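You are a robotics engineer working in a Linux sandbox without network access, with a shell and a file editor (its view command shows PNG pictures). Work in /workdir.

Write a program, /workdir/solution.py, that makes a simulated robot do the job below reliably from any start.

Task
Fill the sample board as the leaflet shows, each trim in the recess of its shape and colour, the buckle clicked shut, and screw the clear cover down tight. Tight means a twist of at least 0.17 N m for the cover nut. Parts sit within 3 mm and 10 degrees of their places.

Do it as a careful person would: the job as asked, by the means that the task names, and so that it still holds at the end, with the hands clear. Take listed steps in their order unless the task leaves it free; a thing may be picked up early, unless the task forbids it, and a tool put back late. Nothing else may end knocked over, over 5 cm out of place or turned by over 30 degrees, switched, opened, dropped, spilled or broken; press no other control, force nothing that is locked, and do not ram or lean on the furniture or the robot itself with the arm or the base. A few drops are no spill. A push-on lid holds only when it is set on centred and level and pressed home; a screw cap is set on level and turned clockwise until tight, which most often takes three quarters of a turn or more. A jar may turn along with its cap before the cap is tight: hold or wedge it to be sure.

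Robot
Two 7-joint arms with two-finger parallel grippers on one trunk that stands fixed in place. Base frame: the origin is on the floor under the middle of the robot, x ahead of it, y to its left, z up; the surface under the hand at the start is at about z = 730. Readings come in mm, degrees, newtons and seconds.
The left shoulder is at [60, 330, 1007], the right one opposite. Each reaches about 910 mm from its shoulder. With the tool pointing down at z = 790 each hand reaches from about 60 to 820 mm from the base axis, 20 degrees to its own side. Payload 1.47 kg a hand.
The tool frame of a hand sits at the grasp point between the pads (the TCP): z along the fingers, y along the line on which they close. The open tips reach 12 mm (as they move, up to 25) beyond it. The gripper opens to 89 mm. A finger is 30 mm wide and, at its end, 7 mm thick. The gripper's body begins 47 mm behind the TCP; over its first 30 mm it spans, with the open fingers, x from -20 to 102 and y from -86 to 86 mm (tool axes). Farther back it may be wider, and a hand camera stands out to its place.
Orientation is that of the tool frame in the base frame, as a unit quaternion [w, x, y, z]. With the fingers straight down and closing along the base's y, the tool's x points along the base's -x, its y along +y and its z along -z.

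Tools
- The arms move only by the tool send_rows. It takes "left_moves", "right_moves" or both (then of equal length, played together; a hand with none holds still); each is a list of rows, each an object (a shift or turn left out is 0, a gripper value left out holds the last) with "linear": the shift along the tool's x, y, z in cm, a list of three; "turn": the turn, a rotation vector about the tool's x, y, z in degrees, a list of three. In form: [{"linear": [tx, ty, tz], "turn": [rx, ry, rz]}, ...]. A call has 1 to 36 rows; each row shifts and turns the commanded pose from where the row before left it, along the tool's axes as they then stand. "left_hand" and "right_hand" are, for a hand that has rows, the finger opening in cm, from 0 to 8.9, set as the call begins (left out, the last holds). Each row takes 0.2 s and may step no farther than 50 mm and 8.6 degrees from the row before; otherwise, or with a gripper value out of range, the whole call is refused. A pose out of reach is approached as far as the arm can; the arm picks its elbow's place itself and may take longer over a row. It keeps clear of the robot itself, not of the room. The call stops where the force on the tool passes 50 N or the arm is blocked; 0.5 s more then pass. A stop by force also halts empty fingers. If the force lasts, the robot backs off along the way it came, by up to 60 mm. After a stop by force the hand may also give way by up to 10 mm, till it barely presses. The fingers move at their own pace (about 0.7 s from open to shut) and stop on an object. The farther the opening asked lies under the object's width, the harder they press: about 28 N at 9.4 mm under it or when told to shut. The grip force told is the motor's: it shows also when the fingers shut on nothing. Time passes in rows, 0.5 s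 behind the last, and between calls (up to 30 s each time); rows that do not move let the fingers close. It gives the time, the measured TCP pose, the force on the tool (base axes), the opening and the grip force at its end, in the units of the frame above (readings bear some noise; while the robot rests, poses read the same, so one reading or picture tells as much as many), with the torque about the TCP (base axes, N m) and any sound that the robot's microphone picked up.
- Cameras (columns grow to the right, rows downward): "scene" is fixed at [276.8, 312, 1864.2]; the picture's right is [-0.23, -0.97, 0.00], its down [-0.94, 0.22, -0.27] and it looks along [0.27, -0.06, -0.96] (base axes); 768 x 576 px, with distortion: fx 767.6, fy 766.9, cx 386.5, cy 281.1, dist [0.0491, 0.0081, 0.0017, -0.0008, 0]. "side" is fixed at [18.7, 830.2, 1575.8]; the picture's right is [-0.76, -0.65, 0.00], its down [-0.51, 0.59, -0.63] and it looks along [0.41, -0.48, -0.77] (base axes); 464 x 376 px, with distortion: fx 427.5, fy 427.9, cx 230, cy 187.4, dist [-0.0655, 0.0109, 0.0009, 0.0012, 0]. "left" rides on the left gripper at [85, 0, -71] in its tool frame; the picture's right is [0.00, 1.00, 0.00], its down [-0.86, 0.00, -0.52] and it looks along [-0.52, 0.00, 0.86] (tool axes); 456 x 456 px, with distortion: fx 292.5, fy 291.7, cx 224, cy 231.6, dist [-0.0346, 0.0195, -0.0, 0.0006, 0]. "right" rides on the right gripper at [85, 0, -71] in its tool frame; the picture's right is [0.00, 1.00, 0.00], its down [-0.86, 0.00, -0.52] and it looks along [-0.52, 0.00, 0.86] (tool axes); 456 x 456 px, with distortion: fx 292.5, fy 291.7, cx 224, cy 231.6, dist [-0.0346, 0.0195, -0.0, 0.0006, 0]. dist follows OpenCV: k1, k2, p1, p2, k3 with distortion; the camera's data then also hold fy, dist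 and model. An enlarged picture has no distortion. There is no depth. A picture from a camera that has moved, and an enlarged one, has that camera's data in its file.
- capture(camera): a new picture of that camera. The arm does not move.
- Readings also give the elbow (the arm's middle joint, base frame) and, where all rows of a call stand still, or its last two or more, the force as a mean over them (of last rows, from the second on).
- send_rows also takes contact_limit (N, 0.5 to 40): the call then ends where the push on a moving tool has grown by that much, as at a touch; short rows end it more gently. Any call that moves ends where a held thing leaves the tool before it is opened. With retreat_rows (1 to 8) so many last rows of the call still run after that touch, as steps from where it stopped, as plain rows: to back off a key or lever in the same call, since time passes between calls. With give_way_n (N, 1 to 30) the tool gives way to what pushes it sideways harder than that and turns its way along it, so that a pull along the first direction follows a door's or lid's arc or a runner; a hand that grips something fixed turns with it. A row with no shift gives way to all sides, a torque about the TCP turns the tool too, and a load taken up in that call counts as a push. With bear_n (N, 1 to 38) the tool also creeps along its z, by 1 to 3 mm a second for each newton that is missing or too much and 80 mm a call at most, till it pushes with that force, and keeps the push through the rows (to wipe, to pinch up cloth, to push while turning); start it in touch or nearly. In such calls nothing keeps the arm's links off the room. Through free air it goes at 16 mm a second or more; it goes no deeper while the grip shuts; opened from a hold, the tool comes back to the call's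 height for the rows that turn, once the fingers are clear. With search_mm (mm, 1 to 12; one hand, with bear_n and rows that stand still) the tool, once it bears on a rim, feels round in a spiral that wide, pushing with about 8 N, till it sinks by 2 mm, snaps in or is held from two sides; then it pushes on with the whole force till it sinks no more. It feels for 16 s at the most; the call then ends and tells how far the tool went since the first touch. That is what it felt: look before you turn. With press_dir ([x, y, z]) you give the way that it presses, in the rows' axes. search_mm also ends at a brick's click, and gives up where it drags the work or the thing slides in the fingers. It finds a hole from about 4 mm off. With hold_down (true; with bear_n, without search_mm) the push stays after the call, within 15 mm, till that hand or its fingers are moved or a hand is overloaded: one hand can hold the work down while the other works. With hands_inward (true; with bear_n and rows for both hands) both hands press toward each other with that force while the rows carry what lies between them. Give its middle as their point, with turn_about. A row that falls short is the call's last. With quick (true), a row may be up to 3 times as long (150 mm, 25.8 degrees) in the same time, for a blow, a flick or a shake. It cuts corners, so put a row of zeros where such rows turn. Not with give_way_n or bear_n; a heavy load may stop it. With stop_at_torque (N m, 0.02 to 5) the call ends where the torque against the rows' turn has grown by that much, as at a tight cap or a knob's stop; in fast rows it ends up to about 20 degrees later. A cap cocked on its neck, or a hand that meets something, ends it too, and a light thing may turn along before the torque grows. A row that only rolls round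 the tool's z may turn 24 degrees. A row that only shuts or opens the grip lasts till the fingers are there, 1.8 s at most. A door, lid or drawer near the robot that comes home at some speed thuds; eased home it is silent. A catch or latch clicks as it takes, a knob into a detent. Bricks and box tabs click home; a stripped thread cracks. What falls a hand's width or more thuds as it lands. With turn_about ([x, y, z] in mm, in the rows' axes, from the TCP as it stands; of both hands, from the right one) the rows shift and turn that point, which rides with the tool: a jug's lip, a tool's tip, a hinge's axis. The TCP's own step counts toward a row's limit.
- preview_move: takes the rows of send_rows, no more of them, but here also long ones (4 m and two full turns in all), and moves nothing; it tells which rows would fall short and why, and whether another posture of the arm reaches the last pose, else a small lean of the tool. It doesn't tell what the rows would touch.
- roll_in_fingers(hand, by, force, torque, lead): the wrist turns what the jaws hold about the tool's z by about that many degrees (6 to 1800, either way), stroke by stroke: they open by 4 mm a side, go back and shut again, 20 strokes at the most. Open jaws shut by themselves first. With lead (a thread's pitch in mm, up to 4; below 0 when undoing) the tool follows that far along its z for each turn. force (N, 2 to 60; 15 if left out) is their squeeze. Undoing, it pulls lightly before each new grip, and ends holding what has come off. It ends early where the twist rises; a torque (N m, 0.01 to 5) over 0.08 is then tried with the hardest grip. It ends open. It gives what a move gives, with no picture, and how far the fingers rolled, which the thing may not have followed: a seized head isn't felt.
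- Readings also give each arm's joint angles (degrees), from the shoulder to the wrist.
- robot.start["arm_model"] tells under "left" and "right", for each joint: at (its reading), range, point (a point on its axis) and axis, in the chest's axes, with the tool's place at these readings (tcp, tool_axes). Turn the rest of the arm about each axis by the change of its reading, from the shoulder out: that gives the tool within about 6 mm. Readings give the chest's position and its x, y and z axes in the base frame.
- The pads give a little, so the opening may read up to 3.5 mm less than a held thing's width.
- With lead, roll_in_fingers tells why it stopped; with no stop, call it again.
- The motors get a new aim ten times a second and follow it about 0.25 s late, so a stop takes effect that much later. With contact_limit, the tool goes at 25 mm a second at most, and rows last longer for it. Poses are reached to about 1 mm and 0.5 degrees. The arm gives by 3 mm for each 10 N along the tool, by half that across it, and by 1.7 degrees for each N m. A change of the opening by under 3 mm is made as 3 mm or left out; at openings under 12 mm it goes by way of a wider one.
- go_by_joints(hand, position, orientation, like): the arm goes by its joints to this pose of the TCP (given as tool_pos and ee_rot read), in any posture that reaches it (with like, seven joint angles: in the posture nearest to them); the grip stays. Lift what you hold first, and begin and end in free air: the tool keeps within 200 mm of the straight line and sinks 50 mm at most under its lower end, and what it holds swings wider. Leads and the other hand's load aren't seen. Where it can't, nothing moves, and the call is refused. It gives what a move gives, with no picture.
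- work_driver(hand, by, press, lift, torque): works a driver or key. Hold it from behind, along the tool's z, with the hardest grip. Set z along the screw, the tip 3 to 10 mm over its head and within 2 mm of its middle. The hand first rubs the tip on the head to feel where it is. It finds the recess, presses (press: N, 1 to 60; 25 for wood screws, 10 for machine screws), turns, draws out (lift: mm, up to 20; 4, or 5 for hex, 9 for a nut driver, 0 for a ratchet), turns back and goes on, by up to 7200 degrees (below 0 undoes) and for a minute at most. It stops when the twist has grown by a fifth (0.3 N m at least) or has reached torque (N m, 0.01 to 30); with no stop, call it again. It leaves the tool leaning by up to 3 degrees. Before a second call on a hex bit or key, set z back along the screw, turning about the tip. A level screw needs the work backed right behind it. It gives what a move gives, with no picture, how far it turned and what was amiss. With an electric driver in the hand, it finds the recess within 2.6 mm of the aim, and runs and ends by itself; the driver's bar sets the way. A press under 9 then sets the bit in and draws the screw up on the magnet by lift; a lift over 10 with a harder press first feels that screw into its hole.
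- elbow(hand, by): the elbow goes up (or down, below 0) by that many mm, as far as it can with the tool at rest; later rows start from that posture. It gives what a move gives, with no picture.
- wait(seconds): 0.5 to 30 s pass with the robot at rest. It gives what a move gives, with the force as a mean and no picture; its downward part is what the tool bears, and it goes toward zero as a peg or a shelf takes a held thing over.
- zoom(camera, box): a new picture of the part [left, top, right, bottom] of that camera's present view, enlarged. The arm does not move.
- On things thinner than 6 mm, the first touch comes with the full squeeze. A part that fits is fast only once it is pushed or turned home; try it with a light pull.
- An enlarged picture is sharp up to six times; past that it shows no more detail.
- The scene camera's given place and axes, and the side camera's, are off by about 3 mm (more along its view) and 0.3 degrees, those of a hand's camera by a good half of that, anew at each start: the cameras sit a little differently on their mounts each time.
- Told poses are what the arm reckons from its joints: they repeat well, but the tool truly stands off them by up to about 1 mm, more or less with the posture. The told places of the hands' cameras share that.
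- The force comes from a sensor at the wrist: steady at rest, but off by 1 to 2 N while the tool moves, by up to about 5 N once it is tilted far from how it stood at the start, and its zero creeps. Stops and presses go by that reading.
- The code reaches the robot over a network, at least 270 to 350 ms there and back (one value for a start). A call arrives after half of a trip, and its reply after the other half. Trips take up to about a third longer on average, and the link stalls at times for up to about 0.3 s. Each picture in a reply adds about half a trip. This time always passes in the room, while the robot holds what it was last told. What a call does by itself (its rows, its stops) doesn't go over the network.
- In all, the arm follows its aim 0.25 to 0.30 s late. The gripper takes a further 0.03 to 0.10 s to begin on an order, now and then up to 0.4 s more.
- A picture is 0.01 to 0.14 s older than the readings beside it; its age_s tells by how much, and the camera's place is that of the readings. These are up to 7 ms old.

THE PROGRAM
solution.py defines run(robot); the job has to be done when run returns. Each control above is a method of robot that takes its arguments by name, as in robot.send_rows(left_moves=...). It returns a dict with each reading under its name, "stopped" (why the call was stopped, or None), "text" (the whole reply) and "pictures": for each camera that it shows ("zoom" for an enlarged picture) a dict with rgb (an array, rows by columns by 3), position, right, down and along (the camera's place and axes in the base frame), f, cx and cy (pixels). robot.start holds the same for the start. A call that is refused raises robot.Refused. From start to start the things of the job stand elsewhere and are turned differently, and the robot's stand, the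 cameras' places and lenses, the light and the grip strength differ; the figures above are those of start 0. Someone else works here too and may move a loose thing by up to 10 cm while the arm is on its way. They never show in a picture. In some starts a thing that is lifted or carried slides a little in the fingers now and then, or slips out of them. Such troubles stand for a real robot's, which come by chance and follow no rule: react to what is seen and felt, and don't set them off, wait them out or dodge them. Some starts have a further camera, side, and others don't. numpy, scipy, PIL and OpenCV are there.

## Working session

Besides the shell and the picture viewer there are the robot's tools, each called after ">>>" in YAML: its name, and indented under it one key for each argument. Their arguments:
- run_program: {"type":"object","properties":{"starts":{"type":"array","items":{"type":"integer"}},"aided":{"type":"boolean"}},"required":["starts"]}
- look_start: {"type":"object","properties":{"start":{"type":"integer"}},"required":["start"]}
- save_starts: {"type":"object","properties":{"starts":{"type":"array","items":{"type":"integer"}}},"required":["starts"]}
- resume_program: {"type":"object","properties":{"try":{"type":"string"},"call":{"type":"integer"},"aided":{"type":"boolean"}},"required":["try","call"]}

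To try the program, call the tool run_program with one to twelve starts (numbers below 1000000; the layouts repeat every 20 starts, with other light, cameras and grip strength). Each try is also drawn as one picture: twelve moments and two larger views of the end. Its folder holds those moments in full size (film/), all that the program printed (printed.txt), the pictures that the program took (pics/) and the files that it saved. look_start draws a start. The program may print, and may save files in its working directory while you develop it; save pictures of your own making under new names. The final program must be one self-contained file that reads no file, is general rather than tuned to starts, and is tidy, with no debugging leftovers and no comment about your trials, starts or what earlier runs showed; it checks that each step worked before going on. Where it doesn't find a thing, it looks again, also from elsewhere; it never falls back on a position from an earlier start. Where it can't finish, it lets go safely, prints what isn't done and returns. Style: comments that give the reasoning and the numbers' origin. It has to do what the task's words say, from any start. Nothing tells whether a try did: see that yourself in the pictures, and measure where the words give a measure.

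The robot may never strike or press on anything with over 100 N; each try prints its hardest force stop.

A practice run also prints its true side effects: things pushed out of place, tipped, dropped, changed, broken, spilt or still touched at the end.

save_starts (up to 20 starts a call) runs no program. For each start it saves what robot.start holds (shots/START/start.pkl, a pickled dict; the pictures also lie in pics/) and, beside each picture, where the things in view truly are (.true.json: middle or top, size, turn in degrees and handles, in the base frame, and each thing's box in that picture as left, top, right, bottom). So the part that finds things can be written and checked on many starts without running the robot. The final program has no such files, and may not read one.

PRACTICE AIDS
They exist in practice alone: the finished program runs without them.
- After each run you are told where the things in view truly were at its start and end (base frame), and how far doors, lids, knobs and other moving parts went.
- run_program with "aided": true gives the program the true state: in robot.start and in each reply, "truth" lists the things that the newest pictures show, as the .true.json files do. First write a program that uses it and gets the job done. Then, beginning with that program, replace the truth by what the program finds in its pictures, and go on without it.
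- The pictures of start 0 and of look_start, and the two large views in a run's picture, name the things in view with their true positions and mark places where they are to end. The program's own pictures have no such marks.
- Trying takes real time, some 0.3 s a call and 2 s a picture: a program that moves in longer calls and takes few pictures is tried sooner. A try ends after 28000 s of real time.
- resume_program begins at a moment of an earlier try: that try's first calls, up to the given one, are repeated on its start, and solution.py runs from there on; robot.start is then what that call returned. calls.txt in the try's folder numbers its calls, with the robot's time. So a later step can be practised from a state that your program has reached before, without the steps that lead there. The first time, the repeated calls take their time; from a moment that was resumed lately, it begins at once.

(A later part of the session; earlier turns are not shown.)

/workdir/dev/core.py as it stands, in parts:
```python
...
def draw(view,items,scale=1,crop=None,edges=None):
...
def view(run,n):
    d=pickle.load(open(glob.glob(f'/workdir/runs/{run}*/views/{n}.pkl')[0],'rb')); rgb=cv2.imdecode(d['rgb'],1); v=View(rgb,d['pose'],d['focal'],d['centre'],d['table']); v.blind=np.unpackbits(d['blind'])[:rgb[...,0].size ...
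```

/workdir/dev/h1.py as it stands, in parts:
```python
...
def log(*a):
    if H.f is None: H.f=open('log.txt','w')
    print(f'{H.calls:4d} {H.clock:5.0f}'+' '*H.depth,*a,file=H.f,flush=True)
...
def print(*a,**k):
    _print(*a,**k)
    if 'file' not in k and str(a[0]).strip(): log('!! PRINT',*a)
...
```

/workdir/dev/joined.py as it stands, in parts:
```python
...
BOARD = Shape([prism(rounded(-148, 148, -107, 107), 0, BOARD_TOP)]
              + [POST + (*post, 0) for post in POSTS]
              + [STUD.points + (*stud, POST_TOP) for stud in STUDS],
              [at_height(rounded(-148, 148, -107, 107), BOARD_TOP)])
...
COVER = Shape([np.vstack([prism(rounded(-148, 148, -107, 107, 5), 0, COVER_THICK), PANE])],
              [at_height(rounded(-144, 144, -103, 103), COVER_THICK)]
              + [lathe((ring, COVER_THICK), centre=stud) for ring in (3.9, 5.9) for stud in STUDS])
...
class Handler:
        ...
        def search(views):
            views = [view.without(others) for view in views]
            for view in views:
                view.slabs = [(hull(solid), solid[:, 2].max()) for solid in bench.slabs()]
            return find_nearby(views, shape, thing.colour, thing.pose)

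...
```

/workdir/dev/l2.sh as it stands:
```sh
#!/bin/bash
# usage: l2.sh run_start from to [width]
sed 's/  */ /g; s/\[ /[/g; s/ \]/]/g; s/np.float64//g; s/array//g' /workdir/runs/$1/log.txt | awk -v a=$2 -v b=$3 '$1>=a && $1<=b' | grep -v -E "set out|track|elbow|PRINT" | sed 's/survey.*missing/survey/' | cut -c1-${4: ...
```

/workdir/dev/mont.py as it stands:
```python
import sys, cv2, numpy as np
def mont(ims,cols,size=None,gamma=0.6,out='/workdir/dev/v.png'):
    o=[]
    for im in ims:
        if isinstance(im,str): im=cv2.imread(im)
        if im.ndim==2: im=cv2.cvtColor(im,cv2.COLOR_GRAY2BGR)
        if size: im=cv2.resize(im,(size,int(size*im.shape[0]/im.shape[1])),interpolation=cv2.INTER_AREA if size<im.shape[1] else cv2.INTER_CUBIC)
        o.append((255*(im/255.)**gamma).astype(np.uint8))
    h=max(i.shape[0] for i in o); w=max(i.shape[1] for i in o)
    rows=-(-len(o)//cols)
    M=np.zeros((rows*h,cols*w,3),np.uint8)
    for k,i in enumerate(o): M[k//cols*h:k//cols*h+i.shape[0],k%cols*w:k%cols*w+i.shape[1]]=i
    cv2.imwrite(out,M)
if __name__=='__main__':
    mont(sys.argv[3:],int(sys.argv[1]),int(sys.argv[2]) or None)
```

View /workdir/dev/v.png

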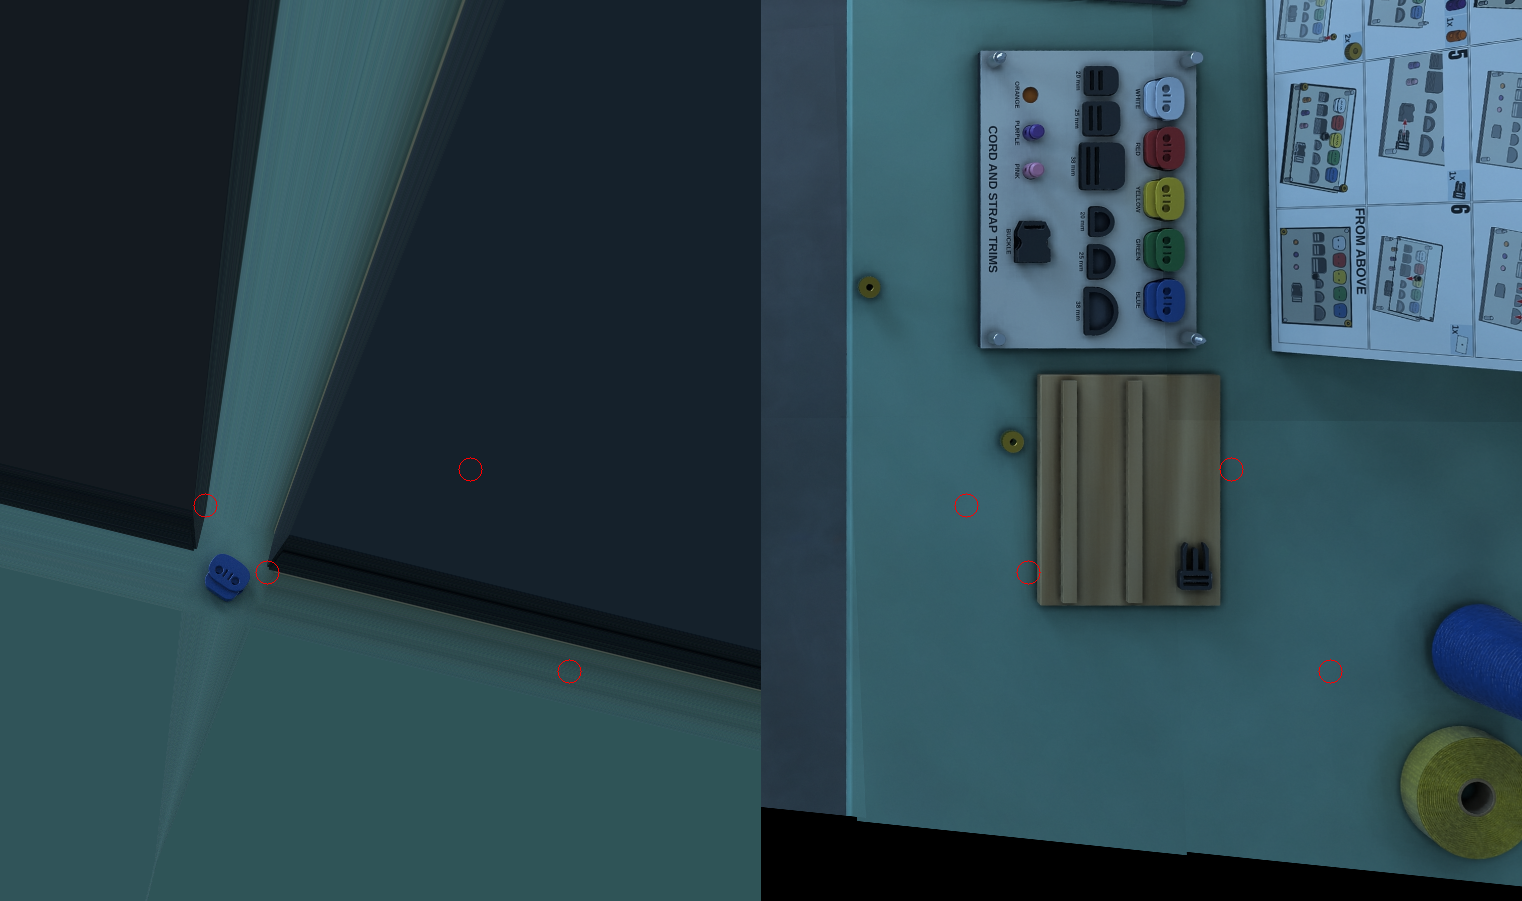

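```bash
cd /workdir && cat dev/k2.py; cat > dev/m5.py <<'E'
import glob,re,sys,numpy as np
num=lambda s:np.array([float(x) for x in re.search(r'\[([^\]]*)\]',s).group(1).split()])
for f in sorted(glob.glob('runs/038*/log.txt')+glob.glob('runs/044*/log.txt')):
    for l in open(f):
        if ' board [' in l: b=num(l)
        if ' locate ' in l and 'SETBACK' not in l: loc=num(l)
        if re.search(r' take .* (left|right) ',l): took=l
        if ' aside ' in l and re.search('toggle|nut',took): print(f[5:17],l.split()[0],' '.join(took.split()[3:8]),(loc-b)[:2].round(),(num(l)-b)[:2].round())
E
python3 dev/m5.py
```

```text
exec(open('/workdir/dev/core.py').read())
import re
class R: start=pickle.load(open('/workdir/shots/0/start.pkl','rb')); Refused=Exception
arms=[Arm(R,s) for s in ('left','right')]; arm=arms[0]
stats={}; ims=[]; tt=[]
for s in map(int,sys.argv[1:]):
    r=f'032_start{s}' if s<92 else f'033_start{s}'
    n=[int(l.split()[-1]) for l in open(f'runs/{r}/log.txt') if re.match(r' *\d+ +\d+ survey ',l)][1]
    o=view(r,n); b=Bench(); b.survey(o)
    pic=cv2.cvtColor(np.uint8(np.clip(b.heights()*4+30*b.on_table(),0,255)),cv2.COLOR_GRAY2BGR)
    for t in b.trims+b.nuts:
        if t.pose is None: continue
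        if t in b.nuts: b.cover.pose=b.board@b.cover.seat
        c=next(Planner(b,*arms).direct(t,b.board@t.seat),None)
        if c:
            arm.aim=shift(z=15)@c.grasp.tool; arm.gap=c.grasp.width; arm.hold=Hold(t,inv(c.grasp.tool)@t.pose,c.grasp.width)
            goal=shift(z=32 if t in b.nuts else 18)@arm.bringing(c.goal); P=Passage(b,arm,arm.gap)
            t0=time.time(); low=P.low_route(goal); tt.append(time.time()-t0)
            for name,route,pace in (('high',P.high_route(goal),20),('low',low,23)):
                rows=[]; arm.send=lambda p,**k: rows.extend(p) or True
                arm.move(*route,goal,pace=12 if t.shape.round else pace)
                loads=[apply(p,P.load[0]) for p in rows]; g=[b.chart.read(P.ground,l) for l in loads]
                fall=np.array([l[:,2].min()-x.min() for l,x in zip(loads,g)]); edge=np.array([np.ptp(b.chart.read(b.floors,l))>5 for l in loads])
                bad=sum(arm.linkage.posture(p) is None for p in rows[::3])
                stats.setdefault(('T' if t.shape is TOGGLE else 'N' if t.shape is NUT else 'F',name),[]).append((len(rows),(fall>20).sum(),(fall>30).sum(),(fall>38).sum(),edge.sum(),min(map(P.headroom,rows)),bad))
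                if name=='low' and (t.shape.round or t.shape is LOCK): cv2.polylines(pic,[np.int32(b.chart.cells(np.array([p[:2,3] for p in rows])))],False,(0,0,255) if t.shape is TOGGLE else (0,255,255) if t.shape is NUT else (0,255,0),2)
            arm.hold=None
        t.pose=b.board@t.seat; t.placed=True
    ims.append(cv2.resize(np.ascontiguousarray(pic[330:1230,:720].transpose(1,0,2)[::-1,::-1]),(500,400),interpolation=cv2.INTER_AREA))
print('rows >20 >30 >38 edge minroom bad',max(tt))
for k in sorted(stats): print(k,len(stats[k]),np.mean(stats[k],0),np.min(stats[k],0)[5])
cv2.imwrite('dev/v.png',np.vstack([np.hstack(ims[k:k+3]) for k in (0,3)]))
038_start115 430 purple toggle right square polar [ -55. -491.] [-120. -306.]
038_start115 2125 pink toggle left rough polar [-159.  -97.] [-170.  -56.]
038_start116 336 pink toggle right swing polar [  30. -408.] [-121. -452.]
038_start117 408 purple toggle left rough polar [-58.  67.] [-170.   72.]
038_start118 522 far cover nut right square [-165.  114.] [-170. -155.]
038_start119 95 purple toggle left square polar [-156. -286.] [-170. -129.]
038_start122 571 near cover nut right square [-152.   18.] [-170. -155.]
038_start123 475 far cover nut left rough [-182.   67.] [-96. 221.]
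038_start123 594 near cover nut right square [-178.   18.] [-171. -154.]
038_start124 578 pink toggle left swing polar [-58.  50.] [-170.  149.]
038_start125 341 pink toggle right square polar [ 164. -387.] [-146. -380.]
038_start126 373 orange toggle left square polar [-185. -344.] [-121. -279.]
038_start126 410 pink toggle right square polar [ 155. -258.] [ -71. -229.]
038_start126 460 pink toggle left swing polar [-95.  20.] [-173.   -7.]
044_start105 377 orange toggle right square polar [ 198. -363.] [ -96. -331.]
044_start115 150 purple toggle right square polar [ -55. -491.] [-120. -306.]
044_start129 539 far cover nut right rough [-192.   74.] [-170. -155.]
044_start129 581 far cover nut left swing [  -7. -235.] [-167. -228.]
044_start130 418 purple toggle right square polar [ 186. -401.] [-121. -406.]
044_start130 461 orange toggle right square polar [ 200. -336.] [-121. -331.]
044_start131 346 orange toggle right square polar [ 197. -363.] [ -96. -331.]
044_start132 349 purple toggle right square polar [ 185. -365.] [-120. -430.]
044_start132 391 orange toggle right square polar [ 203. -235.] [-120. -230.]
044_start133 96 orange toggle left square polar [-114. -361.] [-170. -330.]
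044_start133 381 pink toggle right square polar [ 248. -377.] [   5. -480.]
044_start133 447 purple toggle left swing polar [-57.  68.] [-122. -208.]
044_start133 692 near cover nut left rough [-178.   75.] [-172.  194.]
044_start134 414 pink toggle left swing polar [ -81. -360.] [-123. -354.]
044_start134 474 orange toggle right square polar [ 182. -383.] [-119. -380.]
044_start45/ 345 pink toggle right square polar [ 164. -386.] [-145. -380.]
```

```bash
cd /workdir && grep -B4 -A7 "SETBACK" runs/044_start115/log.txt | sed 's/  */ /g' | grep -v PRINT | cut -c1-190
```

```text
 403 818 lower [-0.24 0.1 -0.7 ] -0.2 F [ 0.4 0.3 -0.1]
 408 825 track [-0.45 -0.87 0.16] 0.28 sup [0.69] view 123
 408 825 SEATED orange toggle [ 0.31 0.35 -0.89] yaw -178.3 tilt 0.3 sup [0.9, 0.9] view 123
 412 840 set out right [ 15. 540. 321. 180. -0. -0.] [14. 12. 1. 88. -0. 79. 0.]
 420 858 !! SETBACK in locate the buckle plug is not where it was sup [0.05, 0.17, 0.23, 0.23] view 127
 432 874 recheck lost [] board False
 432 874 survey [508.71 201.23 0. ] yaw -89.9 tilt 0.0 missing [] sup [0.75, 0.74, 0.7] view 128
 434 885 set out left [-41. 539. 319. 180. 0. 0.] [40. 12. 1. 88. -0. 80. 0.]
 438 894 locate buckle plug [ 600.73 -113.06 12.16] yaw -85.9 tilt 0.0 moved [ 5.66 -0.12 0.16] sup [0.09, 0.13, 0.75, 0.75] view 130
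 442 905 take buckle plug left square polar [-40. 713. 38. 135. 0. 0.] gap 44 31.8 32.0 27.5 N held [-20.81 0. 26.34] F [0.4 0.2 2.1] sup [0.84] view 131
 445 911 track [ 6.49 -0.57 0.48] 0.05 sup [0.66] view 132
--
 487 983 track [ 0.09 0.27 -0.23] 0.06 sup [0.78, 0.79, 0.79, 0.63] view 143
 487 983 SEATED 25 mm ladder buckle [ 0.62 0.18 -0.43] yaw 0.1 tilt 0.9 sup [0.88, 0.88] view 143
 497 995 board [515.09 200.66 1.27] yaw -89.9 tilt 0.0 sup [0.9, 0.97] view 145
 497 995 DONE check_trims
 507 1010 !! SETBACK in measure_cover the cover is not where it was sup [0.39, 0.41] view 147
 518 1019 recheck lost [] board False
 518 1019 survey [508.7 201.21 0. ] yaw -89.9 tilt 0.0 missing [] sup [0.74, 0.78, 0.86] view 148
 520 1030 set out left [-16. 466. 320. 180. 0. 0.] [ 13. -3. 3. 106. 0. 76. -0.]
 530 1043 board [515.07 200.45 1.07] yaw -90.0 tilt 0.0 sup [0.97, 0.95] view 150
 530 1043 check [-0.64 0.12 -0.41] yaw -0.1 tilt 0.9 0.88 True
 530 1043 check [-0.09 -0.3 -0.49] yaw 0.2 tilt 1.5 0.87 True
```

```bash
cd /workdir && sed 's/  */ /g' runs/044_start115/log.txt | head -14 | cut -c1-200; dev/l2.sh 044_start115 465 497; python3 - <<'E'
import sys; sys.path.insert(0,'dev')
from core import *
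ims=[]
for n in (5,128,146,147):
    v=view('044_start115',n); d=v.d
    items=[(BOARD,d['board'])] if d['board'] is not None else []
    if d['poses'].get('cover') is not None: items.append((COVER,d['poses']['cover']))
    ims.append(cv2.resize(draw(v,items),(800,600),interpolation=cv2.INTER_AREA))
cv2.imwrite('dev/v.png',np.vstack([np.hstack(ims[:2]),np.hstack(ims[2:])]))
E
```

```text
 2 0 cal left 0.99 [1.2 1.15 0.97]
 5 6 cal right 0.99 [ 2.52 0.62 -3.5 ]
 17 17 recheck lost [] board False
 17 17 survey None missing ['blue rope lock', 'green rope lock', 'yellow rope lock', 'red rope lock', 'white rope lock', '38 mm strap ring', '25 mm strap ring', '20 mm strap ring', '38 mm ladder buckl
 26 17 survey [519.11 196.37 0. ] yaw -90.0 tilt 0.0 missing ['green rope lock', 'red rope lock', '25 mm ladder buckle', 'buckle socket', 'pink toggle', 'purple toggle', 'far cover nut', 'near cover n
 29 45 set out left [-16. 477. 320. 180. 0. -0.] [ 13. -1. 4. 104. -0. 77. 0.]
 39 58 board [515.16 200.5 1.1 ] yaw -89.9 tilt 0.0 sup [0.9, 0.96] view 8
 39 58 true up [-0.34 -0.05 -0.03]
 50 70 recheck lost [] board False
 50 70 survey [508.7 201.23 0. ] yaw -89.9 tilt 0.0 missing [] sup [0.8, 0.83, 0.79, 0.75] view 9
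 52 92 set out left [-55. 481. 320. 180. -0. -0.] [ 45. 0. 10. 103. 0. 76. -0.]
 56 100 locate blue rope lock [336.86 -68.98 0.29] yaw 164.0 tilt 0.0 moved [ 7.21 -0.43 0.29] sup [0.1, 0.09, 0.78, 0.76] view 11
 60 108 take blue rope lock left square polar [-55. 486. 29. 219. -0. 0.] gap 49 37.3 36.7 27.8 N held [-0.89 -0.15 29.18] F [0. 0.4 0.4] sup [0.91] view 12
 63 115 track [ 6.34 -0.15 0.79] -0.03 sup [0.97] view 13
 469 951 plug offset 15.86 gap before (58.8, 28.1, ([0.2, 0.4, -0.3])) [16.16 -0.4 3.25] yaw -0.1 tilt 1.3 sup [0.69, 0.69, 0.68] view 137
 473 960 SEATED buckle socket [0.75 -0.52 -0.22] yaw 0.1 tilt 0.7 sup [0.83, 0.83] view 139
 473 960 DONE shut_buckle buckle plug
 483 972 board [515.28 200.43 1.21] yaw -89.9 tilt 0.0 sup [0.96, 0.96] view 141
 483 972 check [-0.77 0.05 -0.08] yaw -0.1 tilt 0.9 0.84 True
 483 972 check [-0.21 -0.36 -0.27] yaw 0.5 tilt 1.2 0.84 True
 483 972 check [-0.13 0.04 -0.28] yaw 0.2 tilt 1.0 0.88 True
 483 972 check [0.17 0.29 -0.32] yaw 0.7 tilt 1.3 0.85 True
 483 972 check [-0.79 -0.11 0.08] yaw -0.1 tilt 0.6 0.9 True
 483 972 check [-0.43 0.76 -0.25] yaw 0.5 tilt 0.2 0.8 True
 483 972 check [0.65 0.12 -0.56] yaw 0.0 tilt 0.7 0.71 True
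 483 972 check [0.31 0.09 -0.1] yaw -0.5 tilt 1.9 0.69 True
 483 972 check [-0.21 0.43 -0.32] yaw 0.1 tilt 0.7 0.69 True
 483 972 check [-0.54 0.01 2.49] yaw 0.0 tilt 8.8 0.74 False
 483 972 check [0.83 -0.18 0.81] yaw -0.2 tilt 1.0 0.71 True
 483 972 check [0.15 0.07 0.34] yaw 1.2 tilt 2.0 0.68 True
 483 972 check [-0.34 0.28 -0.45] yaw -0.0 tilt 1.0 0.83 True
 483 972 check [-0.5 0.48 -0.66] yaw -0.0 tilt 0.7 0.78 True
 483 972 check [-0.37 -0.38 -0.63] yaw 0.0 tilt 2.5 0.79 True
 487 983 SEATED 25 mm ladder buckle [0.62 0.18 -0.43] yaw 0.1 tilt 0.9 sup [0.88, 0.88] view 143
 497 995 board [515.09 200.66 1.27] yaw -89.9 tilt 0.0 sup [0.9, 0.97] view 145
 497 995 DONE check_trims
```

View /workdir/dev/v.png

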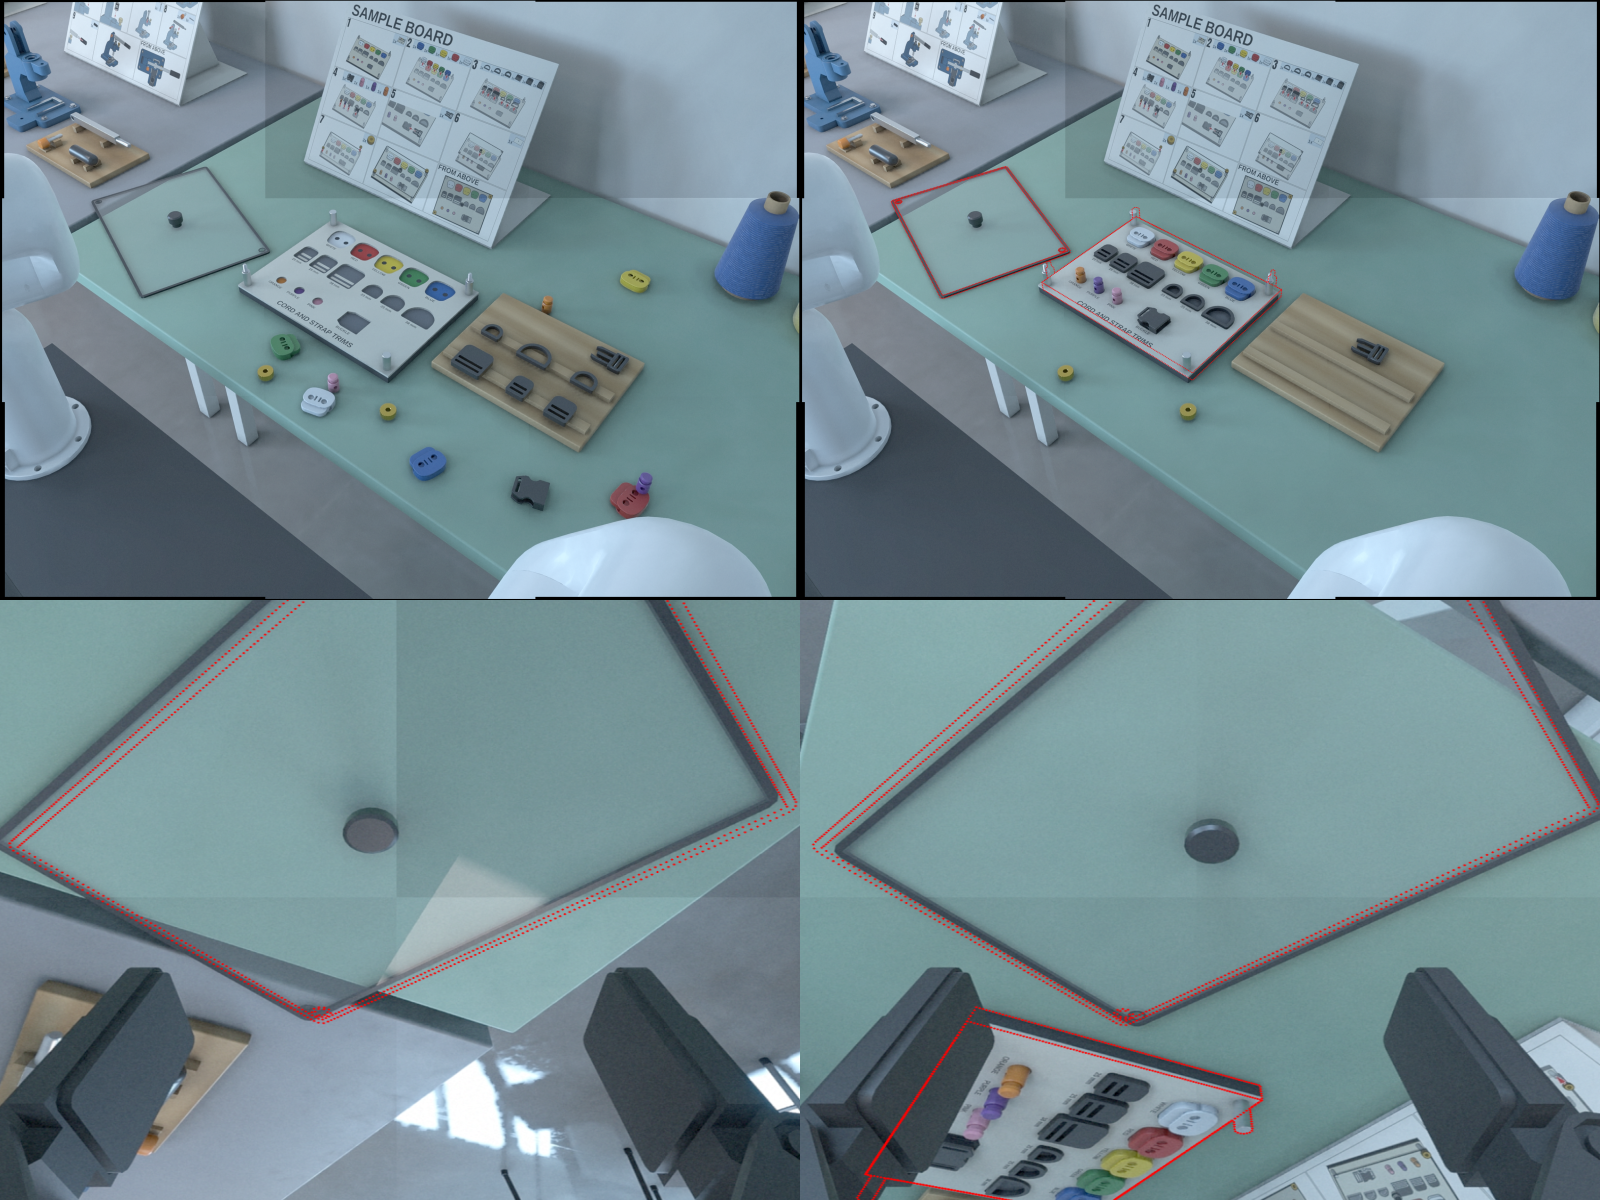

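```bash
cd /workdir && ls && wc -l src/* && cat dev/build.sh && cat src/g_job.py
```

```text
dev
pics
runs
shots
solution.py
src
start0
   292 src/a_geometry.py
   196 src/b_vision.py
   378 src/c_finding.py
   399 src/d_arm.py
   510 src/e_bench.py
   272 src/f_handler.py
   390 src/g_job.py
  2437 total
#!/bin/bash
# usage: build.sh [dev harness files...]
cd /workdir; cat src/*.py "$@" > solution.py; python3 -m py_compile solution.py && wc -l solution.py; rm -rf __pycache__


# ---------------------------------------------------------------- the job

TRIES = 12          # setbacks after which a thing is given up
TIGHT = 0.19        # N m: the 0.17 that is asked, and 0.02 for the sensor's noise
NUT_GRIP = 6 + tip_reach(NUT.width)     # the TCP over a nut's foot, with the tips on its knurl
NUT_GAP = 32        # the open jaws pass round a nut with 5 mm to spare


def is_over_seat(shape, off):
    """The task allows 3 mm and 10 degrees; a third of that is kept for errors of measurement."""
    return norm(off[:2, 3]) < 2 and abs(wrap(yaw_of(off), 180 if shape.round else 360)) < 6


def sits_home(shape, off):
    """Whether a trim is down in its recess.  On the rim, one side at least lies 3 mm too high."""
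    highest = apply(off, shape.points * (1, 1, 0))[:, 2].max()
    return is_over_seat(shape, off) and highest < RECESS_DEPTH / 2 and tilt_of(off) < 6


def fit_in_recess(views, shape, seat):
    """A trim's pose in its recess or on the rim.  Glints on its bevels may mislead a first fit."""
    def fits_from(offsets, reach):
        return [refine(views, shape, shift(*offset) @ seat, freedom, reach, edges=proud_edges)
                for offset in offsets]

    freedom = (3, 3, 2, 6, 6, 0 if shape.round else 6)
    fits = fits_from([(0, 0, 0), (0, 0, 2)], 1.5)
    if best_of(fits).support < 0.65:
        fits += fits_from(arc(1, 0, 315, step=45), 1.0)
    return best_of(fits)


class Job(Handler):
    """The leaflet's steps.  Each one checks its own result and raises Setback if it is wanting."""

    def __init__(self, robot):
        super().__init__(robot)
        bench = self.bench
        self.troubles = (Setback, robot.Refused)
        # For each thing, its step and what has to be done before it.
        self.steps = {trim: (self.seat_trim, []) for trim in bench.trims}
        self.steps[bench.plug] = self.shut_buckle, [bench.socket]
        self.steps[bench.cover] = self.lay_cover, bench.trims + [bench.plug]
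        self.steps.update({nut: (self.screw_down, [bench.cover]) for nut in bench.nuts})

    def next_thing(self):
        for thing, (_, before) in self.steps.items():
            if not thing.done and thing.setbacks < TRIES and all(other.done for other in before):
                return thing
        return None

    def work(self):
        upset = True        # what is known of the bench cannot be trusted
        while thing := self.next_thing():
            step, _ = self.steps[thing]
            try:
                if not self.ready:
                    self.get_ready()
                if upset or thing.pose is None:
                    self.empty_hands()
                    self.survey(thing)
                if thing.setbacks and self.bench.in_gap(thing) and not self.gap_widened:
                    self.widen_gap(thing)
                    self.survey(thing)
                step(thing)
                thing.done, upset = True, False
            except self.troubles as trouble:
                print(f"Setback with the {thing.name}: {trouble}.")
                thing.setbacks, upset = thing.setbacks + 1, True

    def finish(self):
        for tidy_up in (self.empty_hands, self.stand_back):
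            with suppress(*self.troubles):
                tidy_up()
        undone = ", ".join(thing.name for thing in self.steps if not thing.done)
        print(f"Not done: {undone}." if undone else "The board is filled and its cover is tight.")

    # ---- the trims

    def is_seated(self, trim, tool=None):
        """Look closely at a trim in its recess or on it, from over the tool that has let it go."""
        arm, bench = self.fitter, self.bench
        trim.pose = bench.board @ trim.seat
        tool, gap = (arm.over(trim.pose, 30), 60) if tool is None else (tool, None)
        views = self.two_views(arm, tool, trim.middle, 60, gap, leaving=True)
        bench.track_board(views)
        seat = bench.board @ trim.seat
        fit = fit_in_recess(views, trim.shape, seat)
        if fit.support < 0.58:      # an empty recess has under half of its trim's edges
            self.locate(arm, trim, views)
            return False
        trim.pose = cross_hole(views, fit.pose) if trim.shape is TOGGLE else fit.pose
        trim.placed = trim.done = sits_home(trim.shape, inv(seat) @ trim.pose)
        return trim.done

    def bring_over(self, seat):
        """Hold a thing over its place and measure both from there, so that errors cancel."""
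        arm = self.fitter
        self.travel(arm, shift(z=18) @ arm.bringing(self.bench.board @ seat))
        view = arm.look(apply(self.bench.board @ seat, (0, 0, RECESS_DEPTH)), 70)
        self.bench.track_board([view], arm.hold.thing.shape.at(arm.carried()))
        arm.see_hold()

    def slide_off_rim(self, trim):
        """Move a trim that hangs on the rim toward its low side; True if it then sits."""
        arm, off = self.fitter, inv(self.bench.board @ trim.seat) @ trim.pose
        if not (is_over_seat(trim.shape, off) and tilt_of(off) > 2):
            return False
        # 1.3 mm is one and a half times the recess's play.
        downhill = shift(*1.3 * trim.pose[:2, 2] / norm(trim.pose[:2, 2]))
        for grasp in Planner(self.bench, *self.arms).with_room(trim, square_grasps(trim)):
            if arm.reaches(grasp.tool):
                self.seize(arm, trim, grasp)
                arm.rise(1.2)       # the tips may bear 4 N on the board and would drag it along
                arm.move(downhill @ arm.aim @ turn(z=wrap(yaw_of(off), 180)), pace=0.5)
                arm.release()
                return self.is_seated(trim, arm.aim)
        return False

    def seat_trim(self, trim):
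        arm, bench = self.fitter, self.bench
        self.uncover()
        if apart(trim.pose, bench.board @ trim.seat) < 3 and self.is_seated(trim):
            return
        for _ in range(3):
            trim.seat = self.fetch(trim, trim.seat)
            self.bring_over(trim.seat)
            # The rim stops it 3 mm up; finger tips that hold it low stop it on the way down.
            tips = inv(arm.hold.pose)[2, 3] - tip_reach(arm.gap)
            slack = np.clip(RECESS_DEPTH - tips / 2, 1.5, 2.4)
            arm.ease_in(bench.board @ trim.seat, 0.6, slack)
            arm.release()
            if self.is_seated(trim, arm.aim) or any(self.slide_off_rim(trim) for _ in range(2)):
                return
        raise Setback("it does not go into its recess")

    def check_trims(self):
        """Later work may have disturbed a trim: look over them all, and closer where in doubt."""
        views, doubtful = self.measure_board(), []
        for trim in self.bench.trims:
            fit = fit_in_recess(views, trim.shape, trim.pose)
            if fit.support < 0.55 or not sits_home(trim.shape, inv(trim.pose) @ fit.pose):
                doubtful.append(trim)
        for trim in doubtful:
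            trim.placed = trim.done = False
            self.seat_trim(trim)
        if doubtful:
            self.measure_board()

    # ---- the buckle

    def plug_offset(self):
        """Measure how far the plug's middle stands from the socket's."""
        arm, socket, plug = self.fitter, self.bench.socket, self.bench.plug
        buckle = socket.pose @ shift(15, 0, 5)
        tool = arm.over(buckle, 25, arm.wrist)
        views = self.two_views(arm, tool, buckle[:3, 3], 60, gap=70, leaving=True)
        self.bench.track_board(views)
        found = fit_in_recess(views, SOCKET, socket.pose)
        views = [view.without([apply(found.pose, SOCKET.points)], 0.3) for view in views]
        guesses = (found.pose @ shift(out) @ PLUG_HOME for out in range(0, 32, 2))
        fit = best_of(refine(views, PLUG, guess, (3, 1, 0.3, 0, 0, 3), 1.5, found.pose[:3, :3])
                      for guess in guesses)
        if min(found.support, fit.support) < 0.5:
            plug.lose()
        plug.pose = fit.pose
        return (inv(found.pose) @ fit.pose)[0, 3]

    def start_plug(self, plug):
        """Lay the plug before the mouth, where the board sets its height, and slide it in."""
        arm, bench = self.fitter, self.bench
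        before = bench.socket.seat @ shift(SOCKET_HALF + PLUG_HALF + 3, 0, RECESS_DEPTH)
        self.fetch(plug, before)
        self.bring_over(before)
        arm.lower(bench.board @ before, above=12)
        arm.release()
        # The edges of the half-shut fingers come down 4 mm behind its head and push it
        # until the prongs start to bend, 2.5 mm from home.
        behind = bench.board @ before @ shift(PLUG_HALF + FINGER_HALF + 4, 0, 2.5 + tip_reach(14))
        tool, way = self.squarely(behind, (0, 180)), 4 + apart(before, plug.seat) - 2.5
        self.travel(arm, shift(z=12) @ tool, 14)
        if not arm.move(tool, pace=4, contact_limit=4):
            raise Setback("the fingers met something behind the plug")
        arm.move(shift(*-way * behind[:3, 0]) @ tool, pace=3, contact_limit=3)
        plug.pose, plug.placed = bench.board @ plug.seat, True

    def shut_buckle(self, plug):
        """A push would slide the light board away, so the jaws squeeze the buckle end to end."""
        def spanning(gap):
            """The finger at the socket's tail stays in place as the gap shrinks."""
            tool = socket.pose @ shift(gap / 2 - SOCKET_HALF, 0, RECESS_DEPTH + 2 + tip_reach(gap))
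            return self.squarely(tool, (90, -90))

        arm, socket = self.fitter, self.bench.socket
        if not plug.placed:
            self.start_plug(plug)
        length = self.plug_offset() + SOCKET_HALF + PLUG_HALF
        shut = PLUG_HOME[0, 3] + SOCKET_HALF + PLUG_HALF
        if length > WIDE_OPEN - 6:
            plug.placed = False
            raise Setback("it did not enter the socket")
        self.travel(arm, shift(z=20) @ spanning(length), length + 8)
        if not arm.move(spanning(length), pace=3, contact_limit=5):
            raise Setback("the fingers met something beside the buckle")
        arm.sounds = ""
        for gap in np.arange(length, shut, -3):     # the gripper's smallest step
            arm.move(spanning(gap), gap=gap)
        arm.move(spanning(shut), gap=shut - SQUEEZE)
        arm.send([arm.aim] * 3)
        arm.grip(length + 8)
        # Unless they catch, the prongs push the plug out again by 1 to 2.5 mm.
        if self.plug_offset() > PLUG_HOME[0, 3] + (1.0 if "snap" in arm.sounds else 0.35):
            raise Setback("the buckle did not click")
        self.is_seated(socket)      # if the squeeze has lifted it, its own step comes up again

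    # ---- the cover

    def measure_cover(self):
        cover = self.bench.cover
        views = self.wide_views(cover.pose, 160)
        fit = plainer(*(refine_around(views, COVER, cover.pose, 10, freedom, 3.0)
                        for freedom in ((9, 9, 9, 0, 0, 5), ANY_WAY)))
        if fit.support < 0.5:
            cover.lose()
        cover.pose = fit.pose

    def carry_cover(self, goal):
        """Bring the cover 20 mm over a pose or its half turn, which looks the same; gives which."""
        def swing(way):
            first, last = (arm.linkage.polar(pose @ grasp) for pose in way)
            heading, _, _, roll = (last - first)[:4]
            return abs(heading + roll)

        arm, cover, width = self.fitter, self.bench.cover, KNOB.width
        self.measure_cover()
        # With the hand along the cover, its camera sees both long sides of the frame.
        grasp = shift(z=KNOB.free + tip_reach(width)) @ DOWN
        ways = [(cover.pose @ turn(z=first), goal @ turn(z=last))
                for first, last in itertools.product((0, 180), repeat=2)]
        ways = [way for way in ways if all(arm.reaches(pose @ grasp) for pose in way)]
        if not ways:
            raise Setback("the hand cannot get at the cover's knob")
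        cover.pose, goal = min(ways, key=swing)
        self.take(arm, cover, Grasp(cover.pose @ grasp, width, width + 16, "square"))
        self.travel(arm, shift(z=20) @ arm.bringing(goal))
        return goal

    def uncover(self):
        """A cover that has slipped onto the board goes back while there is work under it."""
        bench, arm = self.bench, self.fitter
        if bench.cover_came_from is not None and bench.covered():
            arm.lower(self.carry_cover(bench.cover_came_from))
            arm.release()

    def level_cover(self, seat):
        """Hold the cover level over its seat, even if it turns in the fingers; gives its goal."""
        arm, board = self.fitter, self.bench.board
        for _ in range(4):
            before = arm.hold.pose
            fit = refine([arm.see_hold()], BOARD, board, (3, 3, 0.3, 0, 0, 1))
            goal = (fit.pose if fit.support > 0.6 else board) @ seat
            if norm(rotation_of(inv(before) @ arm.hold.pose)) < 2:      # 5 mm at its ends
                return goal
            self.travel(arm, shift(z=20) @ arm.bringing(goal))
        raise Setback("it keeps turning in the fingers")

    def lay_cover(self, cover):
        arm, bench = self.fitter, self.bench
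        if not bench.covered():
            bench.cover_came_from = cover.pose
        self.check_trims()
        seat = inv(bench.board) @ self.carry_cover(bench.board @ cover.seat)
        # The studs' chamfers catch the holes from 1.9 mm off, which a turn of 0.65 degrees uses up.
        nudges = [turn(z=spin) for spin in (0, 0.5, -0.5, 0, 1, -1)]
        nudges += [shift(*aside) for aside in arc(1.5, 0, 270, step=90)]
        for nudge in nudges:
            goal = self.level_cover(seat)
            if arm.lower(goal @ nudge, above=STUD.height + 3) < 3:
                break
            arm.move(shift(z=20) @ arm.bringing(goal), pace=8)
        else:
            raise Setback("its holes do not find the studs")
        arm.release()
        self.measure_cover()
        # Hung on one stud, its middle would lie 6 mm too high and it would tilt by 2 degrees.
        off = inv(goal) @ cover.pose
        if norm(off[:2, 3]) > 4 or off[2, 3] > 3.5 or tilt_of(off) > 1.2:
            raise Setback("it does not lie on the posts")
        cover.placed = True

    # ---- the nuts

    def set_on_stud(self, nut):
        arm, bench = self.fitter, self.bench
        seat = self.fetch(nut, nut.seat)
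        stud = bench.board @ seat @ shift(z=-COVER_THICK)
        self.travel(arm, arm.bringing(stud @ shift(z=STUD.height + 22)))    # the stud still shows
        view = arm.look(apply(stud, STUD.middle), 20)
        fit = refine_around([view], STUD, stud, 4, (3, 3, 0.3, 0, 0, 0), 1.0)
        if fit.support < 0.45:
            raise Setback("its stud is not where it was")
        arm.see_hold()
        if not arm.ease_in(fit.pose @ shift(z=THREAD_START), step=1.0, slack=3, above=8, push=6):
            raise Setback("it does not go over its stud")
        arm.rise(-3, pace=1, contact_limit=6)
        arm.release()
        nut.placed = True

    def free_rolls(self, nut):
        """The longest range of the wrist's roll over a nut in which the hand meets nothing."""
        def is_free(roll):
            hand = apply(self.fitter.over(nut.pose, NUT_GRIP, roll), hand_points(NUT_GAP))
            return self.bench.headroom(heights, hand) > 0

        heights, rolls = widen(self.bench.heights(nut), 5), range(335, 34, -10)
        ranges = [list(group) for free, group in itertools.groupby(rolls, is_free) if free]
        if max(map(len, ranges), default=0) < 9:    # tightening takes strokes of 80 degrees
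            raise Setback("there is no room to turn it")
        return max(ranges, key=len)

    def grip_nut(self, nut, roll):
        """Wind the open hand back, measure the nut and grip it on its axis.

        Gives the twist that the mere grip puts on it.
        """
        arm, views = self.fitter, []
        for stop in (roll - 70, roll):
            arm.roll(arm.wrist - stop)
            views.append(arm.look(nut.middle, 22))
        guesses = (shift(*nut.pose[:3, 3] + (0, 0, z)) for z in (0, -2, 2, 4))
        fit = best_of(refine(views, NUT, guess, (3, 3, 3, 0, 0, 0)) for guess in guesses)
        if fit.support < 0.5:
            nut.lose()
        nut.pose = fit.pose
        arm.move(arm.over(nut.pose, NUT_GRIP, roll))
        at_rest = arm.moment[2]
        arm.grip(NUT.width - SQUEEZE)
        return arm.moment[2] - at_rest

    def turn_nut(self, angle, pace, torque):
        """Turn the gripped nut and let go; True if the twist rose by that torque on the way."""
        arm = self.fitter
        stopped = not arm.roll(angle, pace, stop_at_torque=float(torque))
        resisted = stopped and "torque" in arm.stopped
        arm.grip(NUT_GAP)
        return resisted

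    def screw_down(self, nut):
        arm = self.fitter
        if not nut.placed:
            self.set_on_stud(nut)
        first, *_, last = self.free_rolls(nut)
        around = arm.over(nut.pose, NUT_GRIP, np.clip(arm.wrist, last, first))
        if apart(arm.aim, around) > 10 or abs(wrap(yaw_of(arm.aim) - yaw_of(around))) > 10:
            self.travel(arm, shift(z=20) @ around, NUT_GAP)
        if not arm.move(around, pace=4, gap=NUT_GAP, contact_limit=5):
            raise Setback("the fingers met something beside it")
        seat = self.bench.board @ nut.seat
        # From the thread's start it is 5.5 turns down to the cover; ten are allowed for.
        for _ in range(10 * 360 // (first - last)):
            self.grip_nut(nut, first)
            height = nut.pose[2, 3] - seat[2, 3]
            if height > 4:
                arm.rise(-1.2)      # the arm's give makes this 4 N, for the thread to take
            # Running free, it takes under 0.04 N m.
            if not self.turn_nut(first - last, 20, 0.08):
                continue
            if height > 2.5:
                print(f"The {nut.name} binds too early; turning it back.")
                self.grip_nut(nut, last + 70)
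                self.turn_nut(last + 70 - first, 20, 0.3)
                continue
            # The pads slip on the knurl near 0.26 N m, which keeps the thread from harm.
            self.grip_nut(nut, first)
            self.turn_nut(80, 4, 0.3)
            # A fresh grip and a slow turn then prove that it bears the twist that is asked.
            preload = self.grip_nut(nut, first)
            if self.turn_nut(60, 2, max(TIGHT - preload, 0.05)):
                return
        raise Setback("it does not come tight")


def run(robot):
    job = Job(robot)
    try:
        job.work()
    finally:
        job.finish()
```

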